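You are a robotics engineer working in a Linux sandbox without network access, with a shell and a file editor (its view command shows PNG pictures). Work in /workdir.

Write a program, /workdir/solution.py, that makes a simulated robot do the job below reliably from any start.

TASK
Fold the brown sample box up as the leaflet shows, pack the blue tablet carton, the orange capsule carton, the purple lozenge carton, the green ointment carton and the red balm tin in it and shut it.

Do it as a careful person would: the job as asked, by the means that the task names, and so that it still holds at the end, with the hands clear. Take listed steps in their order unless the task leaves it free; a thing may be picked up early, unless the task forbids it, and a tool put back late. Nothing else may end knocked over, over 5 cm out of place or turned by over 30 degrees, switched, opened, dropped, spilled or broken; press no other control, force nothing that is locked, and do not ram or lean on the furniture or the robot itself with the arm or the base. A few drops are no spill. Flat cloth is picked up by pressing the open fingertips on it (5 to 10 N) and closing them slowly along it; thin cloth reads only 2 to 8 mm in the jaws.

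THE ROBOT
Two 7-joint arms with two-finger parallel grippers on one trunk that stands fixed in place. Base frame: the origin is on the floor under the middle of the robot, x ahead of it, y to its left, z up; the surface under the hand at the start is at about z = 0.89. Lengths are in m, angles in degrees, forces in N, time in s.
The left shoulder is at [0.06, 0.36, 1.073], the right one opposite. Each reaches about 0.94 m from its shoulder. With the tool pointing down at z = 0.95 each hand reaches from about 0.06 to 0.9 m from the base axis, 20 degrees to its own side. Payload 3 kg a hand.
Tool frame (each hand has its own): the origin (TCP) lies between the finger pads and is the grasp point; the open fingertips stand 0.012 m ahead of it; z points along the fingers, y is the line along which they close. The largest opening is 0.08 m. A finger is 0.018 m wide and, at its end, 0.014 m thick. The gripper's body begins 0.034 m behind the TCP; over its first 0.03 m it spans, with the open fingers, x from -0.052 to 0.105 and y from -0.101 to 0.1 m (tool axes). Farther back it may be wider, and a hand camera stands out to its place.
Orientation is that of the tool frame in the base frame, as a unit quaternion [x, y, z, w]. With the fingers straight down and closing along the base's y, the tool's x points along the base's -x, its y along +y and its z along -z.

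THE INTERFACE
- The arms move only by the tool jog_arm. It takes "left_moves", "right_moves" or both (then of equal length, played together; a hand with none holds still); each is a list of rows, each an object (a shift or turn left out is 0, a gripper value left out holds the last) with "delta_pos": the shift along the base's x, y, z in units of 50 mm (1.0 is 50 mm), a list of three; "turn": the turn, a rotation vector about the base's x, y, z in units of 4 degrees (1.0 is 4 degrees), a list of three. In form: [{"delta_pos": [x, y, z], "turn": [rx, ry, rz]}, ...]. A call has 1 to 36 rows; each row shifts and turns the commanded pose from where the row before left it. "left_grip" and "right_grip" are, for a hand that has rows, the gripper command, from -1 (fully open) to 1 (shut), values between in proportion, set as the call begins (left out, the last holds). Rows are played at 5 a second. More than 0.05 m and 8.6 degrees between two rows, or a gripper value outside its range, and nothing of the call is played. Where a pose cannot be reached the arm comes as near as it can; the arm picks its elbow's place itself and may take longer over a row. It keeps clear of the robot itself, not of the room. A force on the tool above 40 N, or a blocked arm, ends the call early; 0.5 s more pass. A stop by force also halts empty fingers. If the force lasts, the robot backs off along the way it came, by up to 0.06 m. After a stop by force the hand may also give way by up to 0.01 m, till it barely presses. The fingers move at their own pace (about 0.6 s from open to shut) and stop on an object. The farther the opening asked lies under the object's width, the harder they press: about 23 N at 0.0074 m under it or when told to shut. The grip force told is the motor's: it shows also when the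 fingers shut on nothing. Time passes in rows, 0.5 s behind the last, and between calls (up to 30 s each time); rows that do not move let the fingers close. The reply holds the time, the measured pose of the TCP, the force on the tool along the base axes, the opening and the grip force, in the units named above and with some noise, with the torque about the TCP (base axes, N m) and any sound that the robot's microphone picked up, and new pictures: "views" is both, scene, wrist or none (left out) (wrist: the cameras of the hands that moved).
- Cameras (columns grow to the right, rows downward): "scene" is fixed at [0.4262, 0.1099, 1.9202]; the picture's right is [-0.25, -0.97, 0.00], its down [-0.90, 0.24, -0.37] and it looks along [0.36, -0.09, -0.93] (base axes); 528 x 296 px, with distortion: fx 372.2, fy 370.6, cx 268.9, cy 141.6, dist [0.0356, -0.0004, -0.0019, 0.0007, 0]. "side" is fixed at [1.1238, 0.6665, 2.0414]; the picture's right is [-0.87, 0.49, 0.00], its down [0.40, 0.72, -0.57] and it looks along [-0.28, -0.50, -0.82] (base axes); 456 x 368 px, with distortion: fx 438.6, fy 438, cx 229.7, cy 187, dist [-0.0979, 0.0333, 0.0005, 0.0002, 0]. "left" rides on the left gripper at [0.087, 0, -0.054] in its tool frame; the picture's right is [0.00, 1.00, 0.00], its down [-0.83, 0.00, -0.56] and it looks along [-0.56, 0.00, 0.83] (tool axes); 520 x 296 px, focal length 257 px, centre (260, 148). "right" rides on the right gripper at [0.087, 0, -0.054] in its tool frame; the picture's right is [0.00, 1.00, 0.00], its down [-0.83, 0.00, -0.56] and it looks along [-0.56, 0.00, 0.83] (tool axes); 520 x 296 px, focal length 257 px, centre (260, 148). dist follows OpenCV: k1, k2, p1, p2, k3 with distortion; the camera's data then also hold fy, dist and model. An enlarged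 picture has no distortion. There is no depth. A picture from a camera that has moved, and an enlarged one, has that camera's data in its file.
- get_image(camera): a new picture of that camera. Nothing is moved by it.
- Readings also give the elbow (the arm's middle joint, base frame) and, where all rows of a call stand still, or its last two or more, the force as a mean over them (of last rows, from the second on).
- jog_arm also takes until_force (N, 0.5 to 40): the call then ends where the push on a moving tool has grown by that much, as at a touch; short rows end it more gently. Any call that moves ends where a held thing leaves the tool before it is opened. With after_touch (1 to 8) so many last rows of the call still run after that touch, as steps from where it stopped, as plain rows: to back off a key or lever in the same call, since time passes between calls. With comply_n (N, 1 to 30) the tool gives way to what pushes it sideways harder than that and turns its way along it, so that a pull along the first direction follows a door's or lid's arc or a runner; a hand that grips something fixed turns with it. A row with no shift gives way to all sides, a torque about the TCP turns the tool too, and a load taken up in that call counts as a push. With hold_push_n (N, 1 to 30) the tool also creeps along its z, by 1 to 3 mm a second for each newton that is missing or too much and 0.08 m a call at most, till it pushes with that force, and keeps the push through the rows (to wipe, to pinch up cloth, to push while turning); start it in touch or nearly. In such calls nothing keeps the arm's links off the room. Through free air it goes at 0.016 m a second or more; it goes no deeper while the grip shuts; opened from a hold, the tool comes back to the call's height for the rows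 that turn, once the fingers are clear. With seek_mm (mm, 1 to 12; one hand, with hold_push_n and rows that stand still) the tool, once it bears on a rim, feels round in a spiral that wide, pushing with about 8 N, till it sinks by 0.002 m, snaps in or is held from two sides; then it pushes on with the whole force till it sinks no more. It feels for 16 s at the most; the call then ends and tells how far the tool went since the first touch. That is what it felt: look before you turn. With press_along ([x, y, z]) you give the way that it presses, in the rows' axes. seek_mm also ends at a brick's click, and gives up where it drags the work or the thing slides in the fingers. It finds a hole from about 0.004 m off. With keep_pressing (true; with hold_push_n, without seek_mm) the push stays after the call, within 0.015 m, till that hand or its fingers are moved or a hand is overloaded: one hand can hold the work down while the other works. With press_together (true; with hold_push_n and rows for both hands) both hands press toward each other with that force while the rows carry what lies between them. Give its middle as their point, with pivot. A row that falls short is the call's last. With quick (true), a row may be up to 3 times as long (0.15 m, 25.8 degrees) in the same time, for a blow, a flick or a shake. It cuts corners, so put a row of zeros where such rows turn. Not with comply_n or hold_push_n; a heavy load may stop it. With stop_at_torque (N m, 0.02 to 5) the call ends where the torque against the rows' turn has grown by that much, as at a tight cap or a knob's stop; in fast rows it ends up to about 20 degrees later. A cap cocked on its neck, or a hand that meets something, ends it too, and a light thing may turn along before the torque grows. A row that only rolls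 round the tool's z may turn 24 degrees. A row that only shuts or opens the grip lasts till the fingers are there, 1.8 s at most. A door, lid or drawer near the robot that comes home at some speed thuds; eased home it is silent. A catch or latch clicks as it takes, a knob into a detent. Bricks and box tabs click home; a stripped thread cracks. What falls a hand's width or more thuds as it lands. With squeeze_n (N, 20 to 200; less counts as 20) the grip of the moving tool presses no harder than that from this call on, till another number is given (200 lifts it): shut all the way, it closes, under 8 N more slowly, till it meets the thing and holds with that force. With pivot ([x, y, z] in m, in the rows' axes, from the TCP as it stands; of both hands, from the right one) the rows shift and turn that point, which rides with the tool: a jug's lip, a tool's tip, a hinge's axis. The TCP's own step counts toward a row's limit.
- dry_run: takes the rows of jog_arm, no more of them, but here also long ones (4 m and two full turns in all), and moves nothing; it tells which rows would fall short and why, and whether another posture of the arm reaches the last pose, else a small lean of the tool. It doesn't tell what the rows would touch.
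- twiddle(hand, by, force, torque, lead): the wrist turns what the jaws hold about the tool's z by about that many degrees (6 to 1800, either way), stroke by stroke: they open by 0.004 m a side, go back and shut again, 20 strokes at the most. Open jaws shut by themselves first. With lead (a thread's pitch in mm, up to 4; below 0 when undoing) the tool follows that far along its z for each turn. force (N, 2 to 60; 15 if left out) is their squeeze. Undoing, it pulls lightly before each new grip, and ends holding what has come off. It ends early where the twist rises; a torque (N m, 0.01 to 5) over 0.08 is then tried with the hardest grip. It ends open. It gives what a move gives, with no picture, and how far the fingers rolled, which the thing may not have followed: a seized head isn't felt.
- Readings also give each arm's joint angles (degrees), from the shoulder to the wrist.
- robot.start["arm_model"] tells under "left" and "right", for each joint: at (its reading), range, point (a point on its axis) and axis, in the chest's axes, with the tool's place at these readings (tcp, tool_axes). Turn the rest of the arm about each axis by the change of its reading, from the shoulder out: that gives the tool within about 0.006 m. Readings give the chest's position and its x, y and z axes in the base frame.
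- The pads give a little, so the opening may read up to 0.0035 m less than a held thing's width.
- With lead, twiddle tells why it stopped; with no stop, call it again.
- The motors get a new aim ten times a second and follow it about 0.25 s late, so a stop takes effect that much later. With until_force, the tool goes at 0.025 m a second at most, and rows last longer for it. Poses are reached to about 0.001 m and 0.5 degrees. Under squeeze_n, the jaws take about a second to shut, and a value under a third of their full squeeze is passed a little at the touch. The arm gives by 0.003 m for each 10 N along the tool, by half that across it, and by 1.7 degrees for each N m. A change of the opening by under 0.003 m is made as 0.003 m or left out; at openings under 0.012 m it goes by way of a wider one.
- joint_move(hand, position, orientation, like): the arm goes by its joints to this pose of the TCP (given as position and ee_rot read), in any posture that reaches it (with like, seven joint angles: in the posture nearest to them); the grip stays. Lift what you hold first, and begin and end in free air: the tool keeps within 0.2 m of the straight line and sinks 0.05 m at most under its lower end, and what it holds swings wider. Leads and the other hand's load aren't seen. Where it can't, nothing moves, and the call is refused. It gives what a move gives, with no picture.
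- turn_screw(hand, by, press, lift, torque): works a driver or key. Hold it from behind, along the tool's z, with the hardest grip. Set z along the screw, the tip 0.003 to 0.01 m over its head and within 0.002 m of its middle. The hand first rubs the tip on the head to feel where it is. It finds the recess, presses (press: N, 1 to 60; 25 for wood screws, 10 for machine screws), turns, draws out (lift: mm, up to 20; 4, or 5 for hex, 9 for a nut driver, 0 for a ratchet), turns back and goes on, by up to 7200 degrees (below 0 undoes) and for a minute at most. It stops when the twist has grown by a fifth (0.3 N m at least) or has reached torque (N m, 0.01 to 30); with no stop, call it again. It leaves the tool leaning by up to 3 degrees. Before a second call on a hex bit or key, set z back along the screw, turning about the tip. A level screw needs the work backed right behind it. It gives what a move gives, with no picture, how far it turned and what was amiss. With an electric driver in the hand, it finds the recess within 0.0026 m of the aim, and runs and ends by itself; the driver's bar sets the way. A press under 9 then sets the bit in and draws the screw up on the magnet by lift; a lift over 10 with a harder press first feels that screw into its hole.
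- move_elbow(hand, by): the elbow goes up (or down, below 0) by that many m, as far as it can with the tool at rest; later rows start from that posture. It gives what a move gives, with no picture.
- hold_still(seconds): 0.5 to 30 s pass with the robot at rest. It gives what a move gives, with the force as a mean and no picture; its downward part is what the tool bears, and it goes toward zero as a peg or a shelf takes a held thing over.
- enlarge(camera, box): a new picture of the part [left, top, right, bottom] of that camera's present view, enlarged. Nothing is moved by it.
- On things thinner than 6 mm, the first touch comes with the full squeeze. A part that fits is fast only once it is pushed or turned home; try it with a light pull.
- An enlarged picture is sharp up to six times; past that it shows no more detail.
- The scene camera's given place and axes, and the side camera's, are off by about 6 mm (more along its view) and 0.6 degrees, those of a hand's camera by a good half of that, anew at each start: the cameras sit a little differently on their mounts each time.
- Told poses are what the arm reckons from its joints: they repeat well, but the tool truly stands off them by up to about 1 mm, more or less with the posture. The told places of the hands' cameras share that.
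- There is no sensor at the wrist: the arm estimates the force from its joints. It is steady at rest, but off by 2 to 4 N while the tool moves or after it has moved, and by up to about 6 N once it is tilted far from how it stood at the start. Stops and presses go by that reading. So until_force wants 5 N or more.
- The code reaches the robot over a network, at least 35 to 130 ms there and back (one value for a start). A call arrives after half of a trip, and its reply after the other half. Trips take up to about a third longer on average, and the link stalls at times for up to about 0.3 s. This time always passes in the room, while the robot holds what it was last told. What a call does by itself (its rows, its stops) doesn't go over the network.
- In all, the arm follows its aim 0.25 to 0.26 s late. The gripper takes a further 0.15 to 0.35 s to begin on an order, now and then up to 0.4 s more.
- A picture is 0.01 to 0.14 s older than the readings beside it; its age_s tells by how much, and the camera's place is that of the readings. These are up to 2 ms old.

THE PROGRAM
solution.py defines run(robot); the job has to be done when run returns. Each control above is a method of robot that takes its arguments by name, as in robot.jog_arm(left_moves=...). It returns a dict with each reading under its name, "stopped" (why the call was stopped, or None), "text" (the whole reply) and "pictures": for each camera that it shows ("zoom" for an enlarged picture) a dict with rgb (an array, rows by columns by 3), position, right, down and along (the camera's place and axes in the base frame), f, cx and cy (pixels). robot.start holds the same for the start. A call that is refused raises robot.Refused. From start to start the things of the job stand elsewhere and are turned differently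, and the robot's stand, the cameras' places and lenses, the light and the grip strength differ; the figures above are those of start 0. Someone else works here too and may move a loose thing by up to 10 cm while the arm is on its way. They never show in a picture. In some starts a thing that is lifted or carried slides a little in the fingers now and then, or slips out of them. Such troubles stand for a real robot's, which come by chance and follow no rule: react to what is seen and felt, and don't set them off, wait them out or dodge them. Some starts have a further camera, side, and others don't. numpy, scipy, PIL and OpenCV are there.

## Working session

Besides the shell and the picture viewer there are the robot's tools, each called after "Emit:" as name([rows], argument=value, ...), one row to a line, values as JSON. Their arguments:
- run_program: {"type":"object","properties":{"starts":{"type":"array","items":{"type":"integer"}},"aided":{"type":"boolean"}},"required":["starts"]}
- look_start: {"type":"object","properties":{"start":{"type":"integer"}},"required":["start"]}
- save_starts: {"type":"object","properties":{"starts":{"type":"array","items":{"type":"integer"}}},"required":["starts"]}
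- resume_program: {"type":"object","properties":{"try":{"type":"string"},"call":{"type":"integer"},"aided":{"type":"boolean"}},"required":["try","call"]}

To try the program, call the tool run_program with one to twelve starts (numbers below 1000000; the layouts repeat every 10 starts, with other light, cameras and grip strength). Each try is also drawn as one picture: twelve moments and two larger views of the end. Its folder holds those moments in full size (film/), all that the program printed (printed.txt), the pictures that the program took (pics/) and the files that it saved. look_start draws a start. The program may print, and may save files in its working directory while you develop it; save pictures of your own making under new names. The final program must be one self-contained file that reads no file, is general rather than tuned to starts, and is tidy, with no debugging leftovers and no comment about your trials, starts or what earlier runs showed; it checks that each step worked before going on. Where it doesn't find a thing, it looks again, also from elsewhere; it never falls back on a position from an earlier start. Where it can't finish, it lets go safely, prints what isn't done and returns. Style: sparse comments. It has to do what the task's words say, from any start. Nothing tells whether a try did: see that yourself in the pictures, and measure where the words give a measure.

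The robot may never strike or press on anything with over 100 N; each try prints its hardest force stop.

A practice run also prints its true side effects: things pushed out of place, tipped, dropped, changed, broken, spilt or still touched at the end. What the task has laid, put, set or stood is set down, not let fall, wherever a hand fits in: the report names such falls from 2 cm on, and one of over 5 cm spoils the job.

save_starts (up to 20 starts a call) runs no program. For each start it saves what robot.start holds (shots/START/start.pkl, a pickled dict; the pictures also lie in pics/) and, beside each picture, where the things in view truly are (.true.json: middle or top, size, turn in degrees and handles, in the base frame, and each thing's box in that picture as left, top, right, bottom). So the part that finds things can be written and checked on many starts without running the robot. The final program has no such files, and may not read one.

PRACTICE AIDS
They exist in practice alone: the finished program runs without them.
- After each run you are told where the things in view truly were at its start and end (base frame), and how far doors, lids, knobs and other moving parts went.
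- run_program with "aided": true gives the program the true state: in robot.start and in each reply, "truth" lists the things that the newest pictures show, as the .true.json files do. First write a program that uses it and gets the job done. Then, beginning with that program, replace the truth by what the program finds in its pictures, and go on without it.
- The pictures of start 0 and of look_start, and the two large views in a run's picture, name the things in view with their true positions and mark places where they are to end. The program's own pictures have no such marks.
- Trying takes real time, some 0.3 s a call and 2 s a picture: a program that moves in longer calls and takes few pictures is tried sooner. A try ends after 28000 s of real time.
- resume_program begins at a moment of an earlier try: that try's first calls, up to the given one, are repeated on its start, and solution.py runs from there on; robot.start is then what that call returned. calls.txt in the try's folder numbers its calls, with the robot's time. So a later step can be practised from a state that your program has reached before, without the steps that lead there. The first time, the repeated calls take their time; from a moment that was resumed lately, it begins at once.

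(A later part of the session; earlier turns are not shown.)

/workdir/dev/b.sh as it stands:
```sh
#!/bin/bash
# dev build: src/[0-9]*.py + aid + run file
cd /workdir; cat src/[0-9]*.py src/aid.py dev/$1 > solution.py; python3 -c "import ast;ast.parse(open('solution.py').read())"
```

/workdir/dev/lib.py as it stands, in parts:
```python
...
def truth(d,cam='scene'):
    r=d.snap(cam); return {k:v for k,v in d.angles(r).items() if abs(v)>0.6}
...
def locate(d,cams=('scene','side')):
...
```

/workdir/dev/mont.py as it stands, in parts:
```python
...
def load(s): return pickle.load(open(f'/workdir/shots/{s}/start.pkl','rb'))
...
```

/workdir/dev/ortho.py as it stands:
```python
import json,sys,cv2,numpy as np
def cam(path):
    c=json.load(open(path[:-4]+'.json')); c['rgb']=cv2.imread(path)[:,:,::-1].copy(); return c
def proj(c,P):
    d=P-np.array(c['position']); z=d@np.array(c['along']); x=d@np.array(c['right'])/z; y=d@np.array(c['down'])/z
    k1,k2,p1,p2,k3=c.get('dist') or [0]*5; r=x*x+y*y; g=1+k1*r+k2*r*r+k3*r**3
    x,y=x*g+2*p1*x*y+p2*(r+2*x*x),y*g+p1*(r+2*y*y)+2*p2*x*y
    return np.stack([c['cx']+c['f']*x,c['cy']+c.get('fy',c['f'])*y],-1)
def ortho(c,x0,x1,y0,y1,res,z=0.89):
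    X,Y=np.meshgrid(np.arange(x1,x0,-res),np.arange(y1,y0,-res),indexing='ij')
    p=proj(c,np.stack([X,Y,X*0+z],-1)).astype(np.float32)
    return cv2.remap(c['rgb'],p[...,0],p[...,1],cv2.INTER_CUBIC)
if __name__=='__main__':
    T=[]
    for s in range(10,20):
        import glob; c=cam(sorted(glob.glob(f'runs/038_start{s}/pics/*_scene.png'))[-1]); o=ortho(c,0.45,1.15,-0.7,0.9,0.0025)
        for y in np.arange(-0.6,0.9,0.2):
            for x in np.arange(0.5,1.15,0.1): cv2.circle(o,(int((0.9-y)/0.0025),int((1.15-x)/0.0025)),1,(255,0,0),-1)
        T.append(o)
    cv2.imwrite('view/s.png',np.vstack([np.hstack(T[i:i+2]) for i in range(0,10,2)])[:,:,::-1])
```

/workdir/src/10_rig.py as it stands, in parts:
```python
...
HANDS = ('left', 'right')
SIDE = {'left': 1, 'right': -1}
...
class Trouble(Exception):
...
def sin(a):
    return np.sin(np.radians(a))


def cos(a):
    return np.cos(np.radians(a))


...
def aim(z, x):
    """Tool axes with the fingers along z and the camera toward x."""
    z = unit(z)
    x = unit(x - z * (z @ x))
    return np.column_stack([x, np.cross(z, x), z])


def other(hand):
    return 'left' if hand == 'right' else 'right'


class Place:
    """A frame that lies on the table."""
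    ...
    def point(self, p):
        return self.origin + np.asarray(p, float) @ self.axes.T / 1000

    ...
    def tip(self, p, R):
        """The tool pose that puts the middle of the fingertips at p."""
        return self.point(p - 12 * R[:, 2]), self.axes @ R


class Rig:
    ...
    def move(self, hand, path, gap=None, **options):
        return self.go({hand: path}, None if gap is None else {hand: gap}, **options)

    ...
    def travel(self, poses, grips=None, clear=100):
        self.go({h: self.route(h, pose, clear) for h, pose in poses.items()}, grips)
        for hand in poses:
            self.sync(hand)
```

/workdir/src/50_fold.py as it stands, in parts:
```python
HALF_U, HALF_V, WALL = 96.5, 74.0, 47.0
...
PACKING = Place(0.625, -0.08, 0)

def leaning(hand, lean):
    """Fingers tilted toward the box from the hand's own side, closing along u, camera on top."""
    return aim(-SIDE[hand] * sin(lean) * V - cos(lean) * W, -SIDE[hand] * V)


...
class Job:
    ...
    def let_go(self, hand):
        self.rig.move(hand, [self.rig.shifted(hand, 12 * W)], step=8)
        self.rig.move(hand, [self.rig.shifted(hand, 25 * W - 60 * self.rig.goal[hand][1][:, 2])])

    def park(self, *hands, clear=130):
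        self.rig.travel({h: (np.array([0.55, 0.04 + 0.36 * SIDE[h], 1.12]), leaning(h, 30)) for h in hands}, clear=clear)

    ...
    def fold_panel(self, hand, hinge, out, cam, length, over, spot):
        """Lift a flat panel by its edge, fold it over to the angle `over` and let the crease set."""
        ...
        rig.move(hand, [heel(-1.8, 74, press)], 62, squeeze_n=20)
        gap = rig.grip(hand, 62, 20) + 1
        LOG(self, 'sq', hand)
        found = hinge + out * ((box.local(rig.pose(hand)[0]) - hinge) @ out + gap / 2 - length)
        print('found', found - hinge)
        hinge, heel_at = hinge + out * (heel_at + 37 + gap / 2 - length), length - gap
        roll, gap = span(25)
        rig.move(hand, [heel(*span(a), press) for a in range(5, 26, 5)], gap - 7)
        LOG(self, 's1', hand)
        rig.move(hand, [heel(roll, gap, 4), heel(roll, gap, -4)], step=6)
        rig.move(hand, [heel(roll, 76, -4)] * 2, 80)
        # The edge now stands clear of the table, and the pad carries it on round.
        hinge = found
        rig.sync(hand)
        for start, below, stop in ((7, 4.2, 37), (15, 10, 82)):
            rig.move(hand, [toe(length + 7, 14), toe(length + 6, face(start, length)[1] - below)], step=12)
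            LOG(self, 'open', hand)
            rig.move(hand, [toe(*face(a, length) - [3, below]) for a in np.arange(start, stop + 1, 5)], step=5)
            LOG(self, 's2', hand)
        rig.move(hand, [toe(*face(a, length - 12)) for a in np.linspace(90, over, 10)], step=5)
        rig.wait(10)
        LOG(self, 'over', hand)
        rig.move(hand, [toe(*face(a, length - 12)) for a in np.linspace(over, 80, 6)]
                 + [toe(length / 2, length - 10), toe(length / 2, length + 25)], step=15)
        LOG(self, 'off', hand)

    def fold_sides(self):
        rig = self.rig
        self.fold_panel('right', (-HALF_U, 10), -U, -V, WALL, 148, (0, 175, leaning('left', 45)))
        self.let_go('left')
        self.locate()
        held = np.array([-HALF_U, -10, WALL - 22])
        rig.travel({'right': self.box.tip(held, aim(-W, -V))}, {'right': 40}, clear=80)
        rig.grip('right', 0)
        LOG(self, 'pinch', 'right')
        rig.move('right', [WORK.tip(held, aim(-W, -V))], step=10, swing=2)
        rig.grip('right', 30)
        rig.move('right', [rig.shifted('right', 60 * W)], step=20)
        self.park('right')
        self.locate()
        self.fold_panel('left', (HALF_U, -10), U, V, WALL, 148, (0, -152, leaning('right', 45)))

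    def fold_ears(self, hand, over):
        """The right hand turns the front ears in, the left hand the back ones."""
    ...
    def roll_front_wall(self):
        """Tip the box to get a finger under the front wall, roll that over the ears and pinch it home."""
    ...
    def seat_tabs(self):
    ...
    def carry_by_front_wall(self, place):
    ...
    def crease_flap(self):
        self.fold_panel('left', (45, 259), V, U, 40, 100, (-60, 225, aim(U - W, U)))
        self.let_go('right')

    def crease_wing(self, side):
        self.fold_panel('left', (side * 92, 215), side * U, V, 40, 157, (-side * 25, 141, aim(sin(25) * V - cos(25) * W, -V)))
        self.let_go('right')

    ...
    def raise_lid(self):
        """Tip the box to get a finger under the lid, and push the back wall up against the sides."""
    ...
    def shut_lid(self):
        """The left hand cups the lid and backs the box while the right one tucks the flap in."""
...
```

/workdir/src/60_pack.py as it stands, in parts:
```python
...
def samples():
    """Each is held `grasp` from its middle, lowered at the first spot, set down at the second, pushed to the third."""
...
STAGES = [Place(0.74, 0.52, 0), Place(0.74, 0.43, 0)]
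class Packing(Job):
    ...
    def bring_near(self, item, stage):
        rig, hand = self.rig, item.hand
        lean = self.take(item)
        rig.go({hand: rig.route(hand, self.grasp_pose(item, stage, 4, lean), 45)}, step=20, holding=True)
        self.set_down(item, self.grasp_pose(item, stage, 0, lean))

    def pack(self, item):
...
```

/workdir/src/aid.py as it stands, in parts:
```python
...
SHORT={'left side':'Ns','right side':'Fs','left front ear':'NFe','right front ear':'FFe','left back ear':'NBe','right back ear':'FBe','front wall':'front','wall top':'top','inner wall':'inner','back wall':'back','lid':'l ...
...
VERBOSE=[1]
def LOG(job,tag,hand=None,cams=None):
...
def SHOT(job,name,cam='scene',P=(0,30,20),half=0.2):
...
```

```bash
cd /workdir; sed -n 30,62p runs/039_start26/calls.txt | cut -c1-200; ls runs/039_start26 runs/039_start26/film; for r in 019 020 021 022; do ls -d runs/${r}_*; grep -h "sq\|s1\|s2\|open\|found" runs/${r}_*/printed.txt | head -7 | cut -c1-200; done
```

```text
30 54.1 s jog_arm
31 54.1 s get_image
32 54.2 s get_image
33 54.4 s get_image
34 54.5 s get_image
35 63.2 s jog_arm
36 64.2 s jog_arm
37 65.6 s jog_arm
38 66.4 s jog_arm
39 67.4 s jog_arm
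40 69.0 s jog_arm
41 69.8 s jog_arm
42 71.4 s jog_arm
43 72.2 s jog_arm
44 74.3 s jog_arm
45 75.7 s jog_arm
46 76.7 s jog_arm
47 78.1 s jog_arm
48 80.3 s jog_arm
49 81.5 s jog_arm
50 85.3 s jog_arm
51 88.1 s jog_arm
52 98.7 s hold_still
53 101.5 s jog_arm
54 102.5 s jog_arm
55 103.5 s jog_arm
56 103.5 s get_image
57 103.6 s get_image
58 103.7 s get_image
59 103.8 s get_image
60 106.5 s jog_arm
61 107.7 s jog_arm
62 110.3 s jog_arm
runs/039_start26:
calls.txt
film
film.png
pics
printed.txt
solution.py
truth_0054.pkl
truth_0169.pkl
truth_0233.pkl
truth_0304.pkl
truth_0369.pkl
truth_0392.pkl
truth_0411.pkl
truth_0475.pkl

runs/039_start26/film:
00_0s.png
01_18s.png
02_54s.png
03_80s.png
04_110s.png
05_134s.png
06_180s.png
07_234s.png
08_295s.png
09_369s.png
10_434s.png
11_502s.png
runs/019_start4
  open t=67 | R [-98 -51  23] e[-1  0  0] F[-1  0  1] o79.9 g0 | L [70 46  9] e[ 2  0 15] F[-1  0 22] o0.0 g34 | Ns=51.5 
runs/020_start4
  sq t=17 | R [-110   11    2] e[-1  1  9] F[-12  -3  18] o64.3 g17 | L [ -1 176   9] e[ 1  0 16] F[-3  1 31] o0.0 g34 |  
  s1 t=20 | R [-105   11   22] e[-1  2  8] F[-13  -3  19] o53.2 g0 | L [  0 176   9] e[ 2  0 16] F[-4  2 33] o0.0 g33 | Ns=45.9 
  open t=27 | R [-109   11    6] e[0 1 0] F[-1  0  0] o79.9 g0 | L [  1 176   9] e[ 3  0 16] F[-1 -2 30] o0.0 g34 | Ns=21.3 
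  s2 t=31 | R [-62  11  37] e[0 1 0] F[-3  0  2] o79.9 g0 | L [  1 176   9] e[ 3  0 16] F[-1 -2 31] o0.0 g34 | Ns=82.5 
  sq t=84 | L [111 -10   3] e[ 5 -1 10] F[ 8  0 13] o59.6 g10 | R [   0 -152    9] e[ 2  1 16] F[-5 -2 35] o0.0 g35 | Ns=84.4 Fs=1.7 
  s1 t=86 | L [104 -11  22] e[ 2 -2  8] F[ 4  3 11] o46.6 g0 | R [   0 -152    9] e[ 2  1 16] F[-4 -2 35] o0.0 g35 | Ns=84.4 Fs=3.8 
  open t=93 | L [108 -13   7] e[ 0 -3  1] F[-2  0  1] o79.7 g0 | R [   0 -152    9] e[ 2  1 16] F[-6 -2 36] o0.0 g34 | Ns=84.4 Fs=3.8 
runs/021_start4
  sq t=14 | R [-106   10    2] e[ 0  1 13] F[-8 -2 24] o72.7 g16 | L [  1 176   9] e[ 3  0 16] F[ 0 -1 28] o0.0 g33 |  
  s1 t=17 | R [-99  11  22] e[ 0  1 13] F[-10  -2  26] o62.6 g14 | L [  1 176   9] e[ 3  0 16] F[ 1 -2 27] o0.0 g34 | Ns=49.8 
  open t=26 | R [-110   10    6] e[0 0 0] F[-1  0  0] o79.9 g0 | L [  1 176   9] e[ 3  0 16] F[-1  0 29] o0.0 g34 | Ns=24.1 
  s2 t=30 | R [-64  10  37] e[-1  0  0] F[-3  1  0] o79.9 g0 | L [  1 176   9] e[ 3  0 16] F[-1  0 29] o0.0 g34 | Ns=81.1 
  sq t=83 | L [105  -9   2] e[ 2  0 15] F[ 5  1 23] o75.6 g16 | R [  -1 -152    9] e[ 1  0 16] F[-3 -1 33] o0.0 g34 | Ns=83.6 
runs/022_start4
  sq t=82 | L [105  -9   2] e[ 2  0 15] F[ 4 -1 22] o76.2 g17 | R [  -1 -152    9] e[ 1  1 16] F[-1  1 32] o0.0 g35 | Ns=83.6 
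  s1 t=96 | L [ 96 -10  20] e[ 1 -1 13] F[ 1  2 19] o59.6 g0 | R [  -1 -152    9] e[ 1  1 16] F[-1  1 32] o0.0 g35 | Ns=83.6 Fs=6.7 
  open t=103 | L [110 -10   6] e[0 0 1] F[-1  0  0] o79.8 g0 | R [  -1 -152    9] e[ 1  1 16] F[-3  1 34] o0.0 g35 | Ns=83.6 Fs=6.7 
  s2 t=107 | L [65 -9 38] e[2 1 1] F[ 5 -1  2] o79.9 g1 | R [  -2 -153    9] e[ 0  0 16] F[-4  0 33] o0.0 g34 | Ns=83.6 Fs=75.3 
```

View /workdir/runs/039_start26/film/03_80s.png

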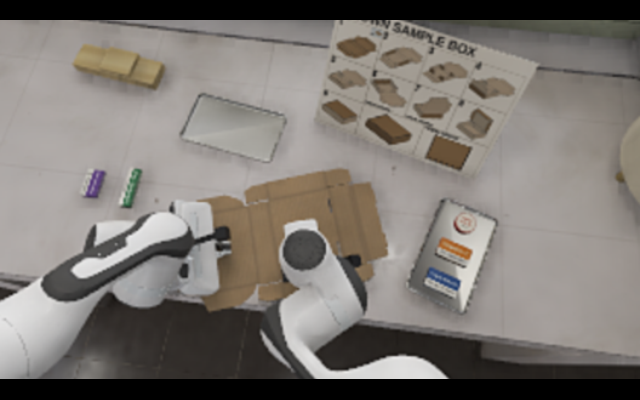

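```bash
cd /workdir; cat > dev/r2.py <<'E'
def run(robot):
    j=Job(robot); rig=j.rig; j.box=box=Place(0.6781,0.0039,17.8)
    hand='right'; out=-U; cam=-V; length=47; hinge=np.array([-96.5+.2,10,0])
    def rolled(roll): return aim(sin(roll)*out-cos(roll)*W,cam)
    def across(roll): return cos(roll)*out+sin(roll)*W
    def toe(s,w,roll=-3): return box.tip(hinge+out*s+W*w-across(roll)*40,rolled(roll))
    def face(angle,r): return np.array([r*cos(angle)+1.5*sin(angle),1.5+r*sin(angle)-1.5*cos(angle)])
    LOG(j,'start',hand)
    rig.move(hand,[toe(length+7,14),toe(length+6,face(7,length)[1]-4.2)],step=12)
    LOG(j,'open',hand)
    for a in np.arange(7,38,5):
        rig.move(hand,[toe(*face(a,length)-[3,4.2])],step=5)
        LOG(j,'a%d'%a,hand)
        if a in (7,22,37): SHOT(j,'a%d'%a,'scene',P=(-120,10,0),half=0.12)
E
dev/b.sh r2.py
```

```text
(no output)
```

Emit:
resume_program(try="039_start26", call=46, aided=true)

```text
start 26: the program ran to its end; ended at 86 s after 23 calls; force stops 0; side effects: sb box lid is still touched; sb box left side is still touched; picture: runs/040_start26/film.png
truly, at the start (base frame, m): brown sample box middle [0.678, 0.004, 0.891], turned 18.0 degrees; blue tablet carton middle [0.608, -0.306, 0.903], turned -108.0 degrees; brown sample box inside top [0.678, 0.006, 0.893], turned 18.0 degrees; orange capsule carton middle [0.679, -0.329, 0.903], turned -108.0 degrees; purple lozenge carton middle [0.937, 0.244, 0.903], turned 171.0 degrees; green ointment carton middle [0.924, 0.16, 0.904], turned 171.0 degrees; red balm tin middle [0.75, -0.353, 0.903], turned -108.0 degrees; brown sample box left front ear middle [0.594, -0.127, 0.891], turned to -0.0 degrees (shut 90.0, open 0.0); brown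 sample box left lid wing middle [0.516, 0.155, 0.891], turned to 0.0 degrees (shut 90.0, open 0.0); brown sample box left side middle [0.564, -0.032, 0.891], turned to 0.0 degrees (shut 90.0, open 0.0); brown sample box lid flap middle [0.595, 0.269, 0.891], turned to 0.0 degrees (shut 90.0, open 0.0); brown sample box lid middle [0.621, 0.185, 0.891], turned to -0.0 degrees (shut 90.0, open 0.0); steel sample tray middle [0.679, -0.329, 0.896], turned -108.0 degrees; brown sample box left back ear middle [0.535, 0.061, 0.891], turned to 0.0 degrees (shut 90.0, open 0.0); brown sample box back wall middle [0.649, 0.097, 0.891], turned to -0.0 degrees (shut 90.0, open 0.0); brown sample box inner wall middle [0.724, -0.14, 0.891], turned to -0.0 degrees (shut 90.0, open 0.0)
truly, at the end (base frame, m): brown sample box middle [0.683, 0.007, 0.898], turned 19.0 degrees; blue tablet carton middle [0.608, -0.306, 0.903], turned -108.0 degrees; brown sample box inside top [0.683, 0.009, 0.899], turned 19.0 degrees; orange capsule carton middle [0.679, -0.329, 0.903], turned -108.0 degrees; purple lozenge carton middle [0.739, 0.521, 0.899], turned -180.0 degrees; green ointment carton middle [0.739, 0.431, 0.9], turned 180.0 degrees; red balm tin middle [0.75, -0.353, 0.903], turned -108.0 degrees; brown sample box lid middle [0.623, 0.187, 0.891], turned to 3.1 degrees (shut 90.0, open 0.0); brown sample box left side middle [0.571, -0.03, 0.907], turned to 22.1 degrees (shut 90.0, open 0.0); brown sample box back wall middle [0.652, 0.099, 0.893], turned to 0.1 degrees (shut 90.0, open 0.0); brown sample box left back ear middle [0.54, 0.062, 0.902], turned to 0.0 degrees (shut 90.0, open 0.0); brown sample box lid flap middle [0.594, 0.27, 0.891], turned to 0.1 degrees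 (shut 90.0, open 0.0); brown sample box left lid wing middle [0.518, 0.155, 0.892], turned to 0.2 degrees (shut 90.0, open 0.0); brown sample box left front ear middle [0.603, -0.125, 0.912], turned to 0.0 degrees (shut 90.0, open 0.0); brown sample box right lid wing middle [0.726, 0.225, 0.891], turned to 0.1 degrees (shut 90.0, open 0.0); brown sample box front wall middle [0.715, -0.086, 0.903], turned to 0.0 degrees (shut 90.0, open 0.0)
truly, parts that move: brown sample box left front ear turns from 90 (shut) to 0 (open) degrees: -0 at the start, -0 to -0 on the way, 0 at the end; brown sample box left lid wing turns from 90 (shut) to 0 (open) degrees: 0 at the start, 0 to 0.2 on the way, 0.2 at the end; brown sample box left side turns from 90 (shut) to 0 (open) degrees: 0 at the start, 0 to 22.1 on the way, 22.1 at the end; brown sample box lid flap turns from 90 (shut) to 0 (open) degrees: 0 at the start, 0 to 0.1 on the way, 0.1 at the end; brown sample box lid turns from 90 (shut) to 0 (open) degrees: -0 at the start, -0 to 3.1 on the way, 3.1 at the end; brown sample box left back ear turns from 90 (shut) to 0 (open) degrees: 0 at the start, 0 to 0 on the way, 0 at the end; brown sample box back wall turns from 90 (shut) to 0 (open) degrees: -0 at the start, -0.1 to 0.1 on the way, 0.1 at the end; brown sample box inner wall turns from 90 (shut) to 0 (open) degrees: -0 at the start, -0 to -0 on the way, -0 at the end
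  start t=77 | R [-108   10   18] e[0 0 0] F[-1 -1  1] o80.1 g0 | L [  1 176   9] e[0 0 0] F[ 0  3 24] o0.0 g26 | Ns=5.4 
  open t=78 | R [-109   10    4] e[0 0 0] F[-1  1  1] o80.1 g0 | L [  1 176   9] e[0 0 0] F[ 0  4 25] o0.0 g26 | Ns=5.4 
  a7 t=79 | R [-101   10    4] e[-1  0  0] F[-3  0  0] o80.1 g0 | L [  1 176   9] e[0 0 0] F[ 0  3 24] o0.0 g27 | Ns=5.4 
  a12 t=81 | R [-100   10    8] e[-1  0  0] F[-3 -2 -1] o80.1 g0 | L [  1 176   9] e[0 0 0] F[ 0  3 24] o0.0 g27 | Ns=7.0 
  a17 t=82 | R [-100   10   11] e[-1  0  0] F[-5 -1 -2] o80.1 g0 | L [  1 176   9] e[0 0 0] F[ 1  3 24] o0.0 g27 | Ns=10.4 
  a22 t=82 | R [-99  10  15] e[-2  0  0] F[-6 -1 -3] o80.1 g0 | L [  1 176   9] e[0 0 0] F[ 1  3 24] o0.0 g26 | Ns=12.5 lid=1.8 
  a27 t=84 | R [-98  10  18] e[-2  0 -1] F[-7 -1 -2] o80.1 g0 | L [  1 176   9] e[0 0 0] F[ 1  3 23] o0.0 g27 | Ns=15.5 lid=2.3 
  a32 t=84 | R [-96  10  22] e[-2  0 -1] F[-9 -3 -2] o80.1 g0 | L [  1 176   9] e[1 0 0] F[ 2  3 23] o0.0 g26 | Ns=18.1 lid=3.0 
  a37 t=86 | R [-95  10  25] e[-3  0 -2] F[-11  -2  -2] o80.1 g0 | L [  1 176   9] e[1 0 0] F[ 3  3 23] o0.0 g26 | Ns=22.1 lid=3.1
```

```bash
cd /workdir; for d in runs/039_start23 runs/039_start26 runs/038_start10 runs/038_start11 runs/038_start15 runs/038_start19 runs/037_start4; do echo $d; ls -l --time-style=full-iso $d/solution.py $d/printed.txt $d/film.png $(ls $d/pics/*.png | head -1) $(ls $d/pics/*.png | tail -1) | awk '{print $7,$9}'; ls $d/pics/*.png | wc -l; done; ls -l --time-style=full-iso runs/039_start26/*.pkl | awk '{print $7,$9}'
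```

```text
runs/039_start23
00:00:00.000000000 runs/039_start23/film.png
00:00:00.000000000 runs/039_start23/pics/000_left.png
00:00:00.000000000 runs/039_start23/pics/264_right.png
09:38:02.569936504 runs/039_start23/printed.txt
09:18:09.238099012 runs/039_start23/solution.py
64
runs/039_start26
00:00:00.000000000 runs/039_start26/film.png
00:00:00.000000000 runs/039_start26/pics/000_left.png
00:00:00.000000000 runs/039_start26/pics/263_right.png
09:38:08.157356611 runs/039_start26/printed.txt
09:18:11.214608484 runs/039_start26/solution.py
64
runs/038_start10
00:00:00.000000000 runs/038_start10/film.png
00:00:00.000000000 runs/038_start10/pics/000_left.png
00:00:00.000000000 runs/038_start10/pics/015_right.png
09:10:15.215891648 runs/038_start10/printed.txt
09:09:49.123338841 runs/038_start10/solution.py
15
runs/038_start11
00:00:00.000000000 runs/038_start11/film.png
00:00:00.000000000 runs/038_start11/pics/000_left.png
00:00:00.000000000 runs/038_start11/pics/016_right.png
09:10:43.807892693 runs/038_start11/printed.txt
09:10:20.539948209 runs/038_start11/solution.py
15
runs/038_start15
00:00:00.000000000 runs/038_start15/film.png
00:00:00.000000000 runs/038_start15/pics/000_left.png
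00:00:00.000000000 runs/038_start15/pics/016_right.png
09:10:15.067891643 runs/038_start15/printed.txt
09:09:49.191568637 runs/038_start15/solution.py
15
runs/038_start19
00:00:00.000000000 runs/038_start19/film.png
00:00:00.000000000 runs/038_start19/pics/000_left.png
00:00:00.000000000 runs/038_start19/pics/016_right.png
09:10:43.835892694 runs/038_start19/printed.txt
09:10:23.678146502 runs/038_start19/solution.py
15
runs/037_start4
00:00:00.000000000 runs/037_start4/film.png
00:00:00.000000000 runs/037_start4/pics/387_scene.png
00:00:00.000000000 runs/037_start4/pics/722_zoom.png
09:03:09.095876074 runs/037_start4/printed.txt
08:52:20.587852371 runs/037_start4/solution.py
214
09:20:18.091653852 runs/039_start26/truth_0054.pkl
09:25:27.282545533 runs/039_start26/truth_0169.pkl
09:28:15.679931138 runs/039_start26/truth_0233.pkl
09:30:58.894147887 runs/039_start26/truth_0304.pkl
09:33:04.931902084 runs/039_start26/truth_0369.pkl
09:33:48.024670426 runs/039_start26/truth_0392.pkl
09:34:22.441725125 runs/039_start26/truth_0411.pkl
09:37:03.511950430 runs/039_start26/truth_0475.pkl
```

```bash
cd /workdir
ls runs/038_start18/pics | tr '\n' ' '; python3 - <<'E'
import sys; sys.path.insert(0,'dev')
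from ortho import *
import glob,pickle
T=pickle.load(open('runs/038_start18/truth.pkl','rb')); print({k:(v.get('size'),v['centre']) for k,v in T.items()})
E
```

```text
000_left.json 000_left.png 000_right.json 000_right.png 000_scene.json 000_scene.png 000_side.json 000_side.png 001_scene.json 001_scene.png 002_left.json 002_left.png 003_right.json 003_right.png 005_left.json 005_left.png 006_right.json 006_right.png 009_left.json 009_left.png 010_right.json 010_right.png 013_scene.json 013_scene.png 014_side.json 014_side.png 015_left.json 015_left.png 016_right.json 016_right.png 020_left.json 020_left.png 021_zoom.json 021_zoom.png 022_zoom.json 022_zoom.png 023_zoom.json 023_zoom.png 024_zoom.json 024_zoom.png 025_zoom.json 025_zoom.png 026_zoom.json 026_zoom.png 028_left.json 028_left.png 029_zoom.json 029_zoom.png 030_zoom.json 030_zoom.png 031_zoom.json 031_zoom.png 032_zoom.json 032_zoom.png 033_zoom.json 033_zoom.png 034_zoom.json 034_zoom.png Traceback (most recent call last):
  File "<stdin>", line 4, in <module>
KeyError: 'centre'
```

View /workdir/view/blank.png

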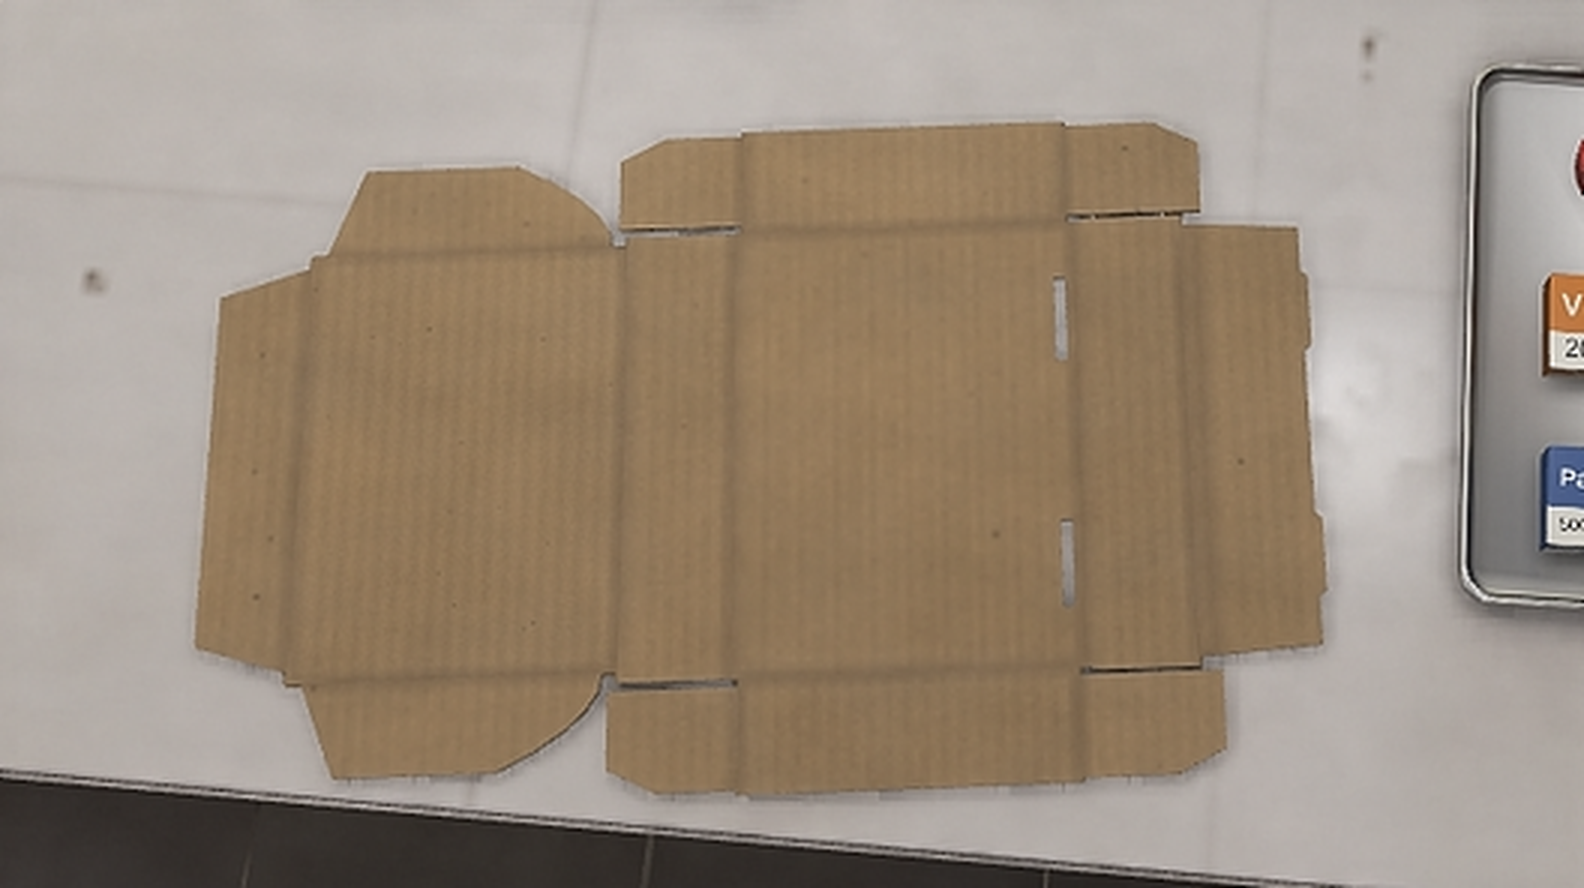

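```bash
cd /workdir; python3 - <<'E'
s=open('/workdir/src/50_fold.py').read()
s=s.replace("self.fold_panel('right', (-HALF_U, 10), -U, -V, WALL, 148, (0, 175, leaning('left', 45)))","self.fold_panel('right', (-HALF_U, 34), -U, -V, WALL, 148, (25, 108, leaning('left', 25, -1)))")
s=s.replace("self.fold_panel('left', (HALF_U, -10), U, V, WALL, 148, (0, -152, leaning('right', 45)))","self.fold_panel('left', (HALF_U, -34), U, V, WALL, 148, (-25, -108, leaning('right', 25, -1)))")
s=s.replace('''def leaning(hand, lean):
    """Fingers tilted toward the box from the hand's own side, closing along u, camera on top."""
    return aim(-SIDE[hand] * sin(lean) * V - cos(lean) * W, -SIDE[hand] * V)''','''def leaning(hand, lean, camera=1):
    """Fingers tilted toward the box from the hand's own side, closing along u, camera on top (1) or below (-1)."""
    return aim(-SIDE[hand] * sin(lean) * V - cos(lean) * W, -SIDE[hand] * camera * V)''')
s=s.replace("(-side * 25, 141, aim(sin(25) * V - cos(25) * W, -V))","(-side * 25, 141, leaning('right', 25, -1))")
s=s.replace("LOG(self, 's1', hand)","LOG(self, 's1', hand, [hand])").replace("LOG(self, 's2', hand)","LOG(self, 's2', hand, [hand])")
open('/workdir/src/50_fold.py','w').write(s)
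E
cat > dev/r3.py <<'E'
def run(robot):
    VERBOSE[0]=0
    j=Packing(robot); rig=j.rig; j.locate()
    S=samples()
    def look(**want):
        rig.travel({h:(j.box.point(np.array([0,62+SIDE[h]*260,230])),leaning(h,58)) for h in HANDS},{h:80 for h in HANDS},clear=200)
        j.locate()
        import pickle; pickle.dump(j.T,open('truth_%04d.pkl'%rig.state['clock'],'wb'))
        A={SHORT[k]:t['now'] for k,t in j.T.items() if k in SHORT}
        for k,lo in want.items():
            if A.get(k,lo)<lo: raise Trouble('%s %.0f'%(k,A[k]))
    try:
        for it,st in zip(S[2:4],STAGES): j.bring_near(it,st)
        look()
        j.fold_sides(); j.let_go('right'); look(Ns=70,Fs=70)
        j.fold_ears('left',144); look(NBe=70,FBe=70)
        j.fold_ears('right',144); look(NFe=70,FFe=70)
        j.roll_front_wall(); look(front=80,top=70,inner=70)
        j.seat_tabs(); look(top=85)
        j.carry_by_front_wall(PACKING); look()
        j.crease_flap(); look(flap=35)
        j.crease_wing(-1); look(Nw=80)
        j.crease_wing(1); look(Fw=80)
        j.raise_lid(); j.park('right'); j.locate()
        for it in S:
            j.park(other(it.hand),clear=230); j.pack(it); j.locate()
        j.park(*HANDS,clear=230); j.locate()
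        j.shut_lid(); j.park(*HANDS); j.locate()
    except Trouble as e: print('TROUBLE',e)
    print('\n'.join(['.'*100]*30))
E
dev/b.sh r3.py
```

```text
(no output)
```

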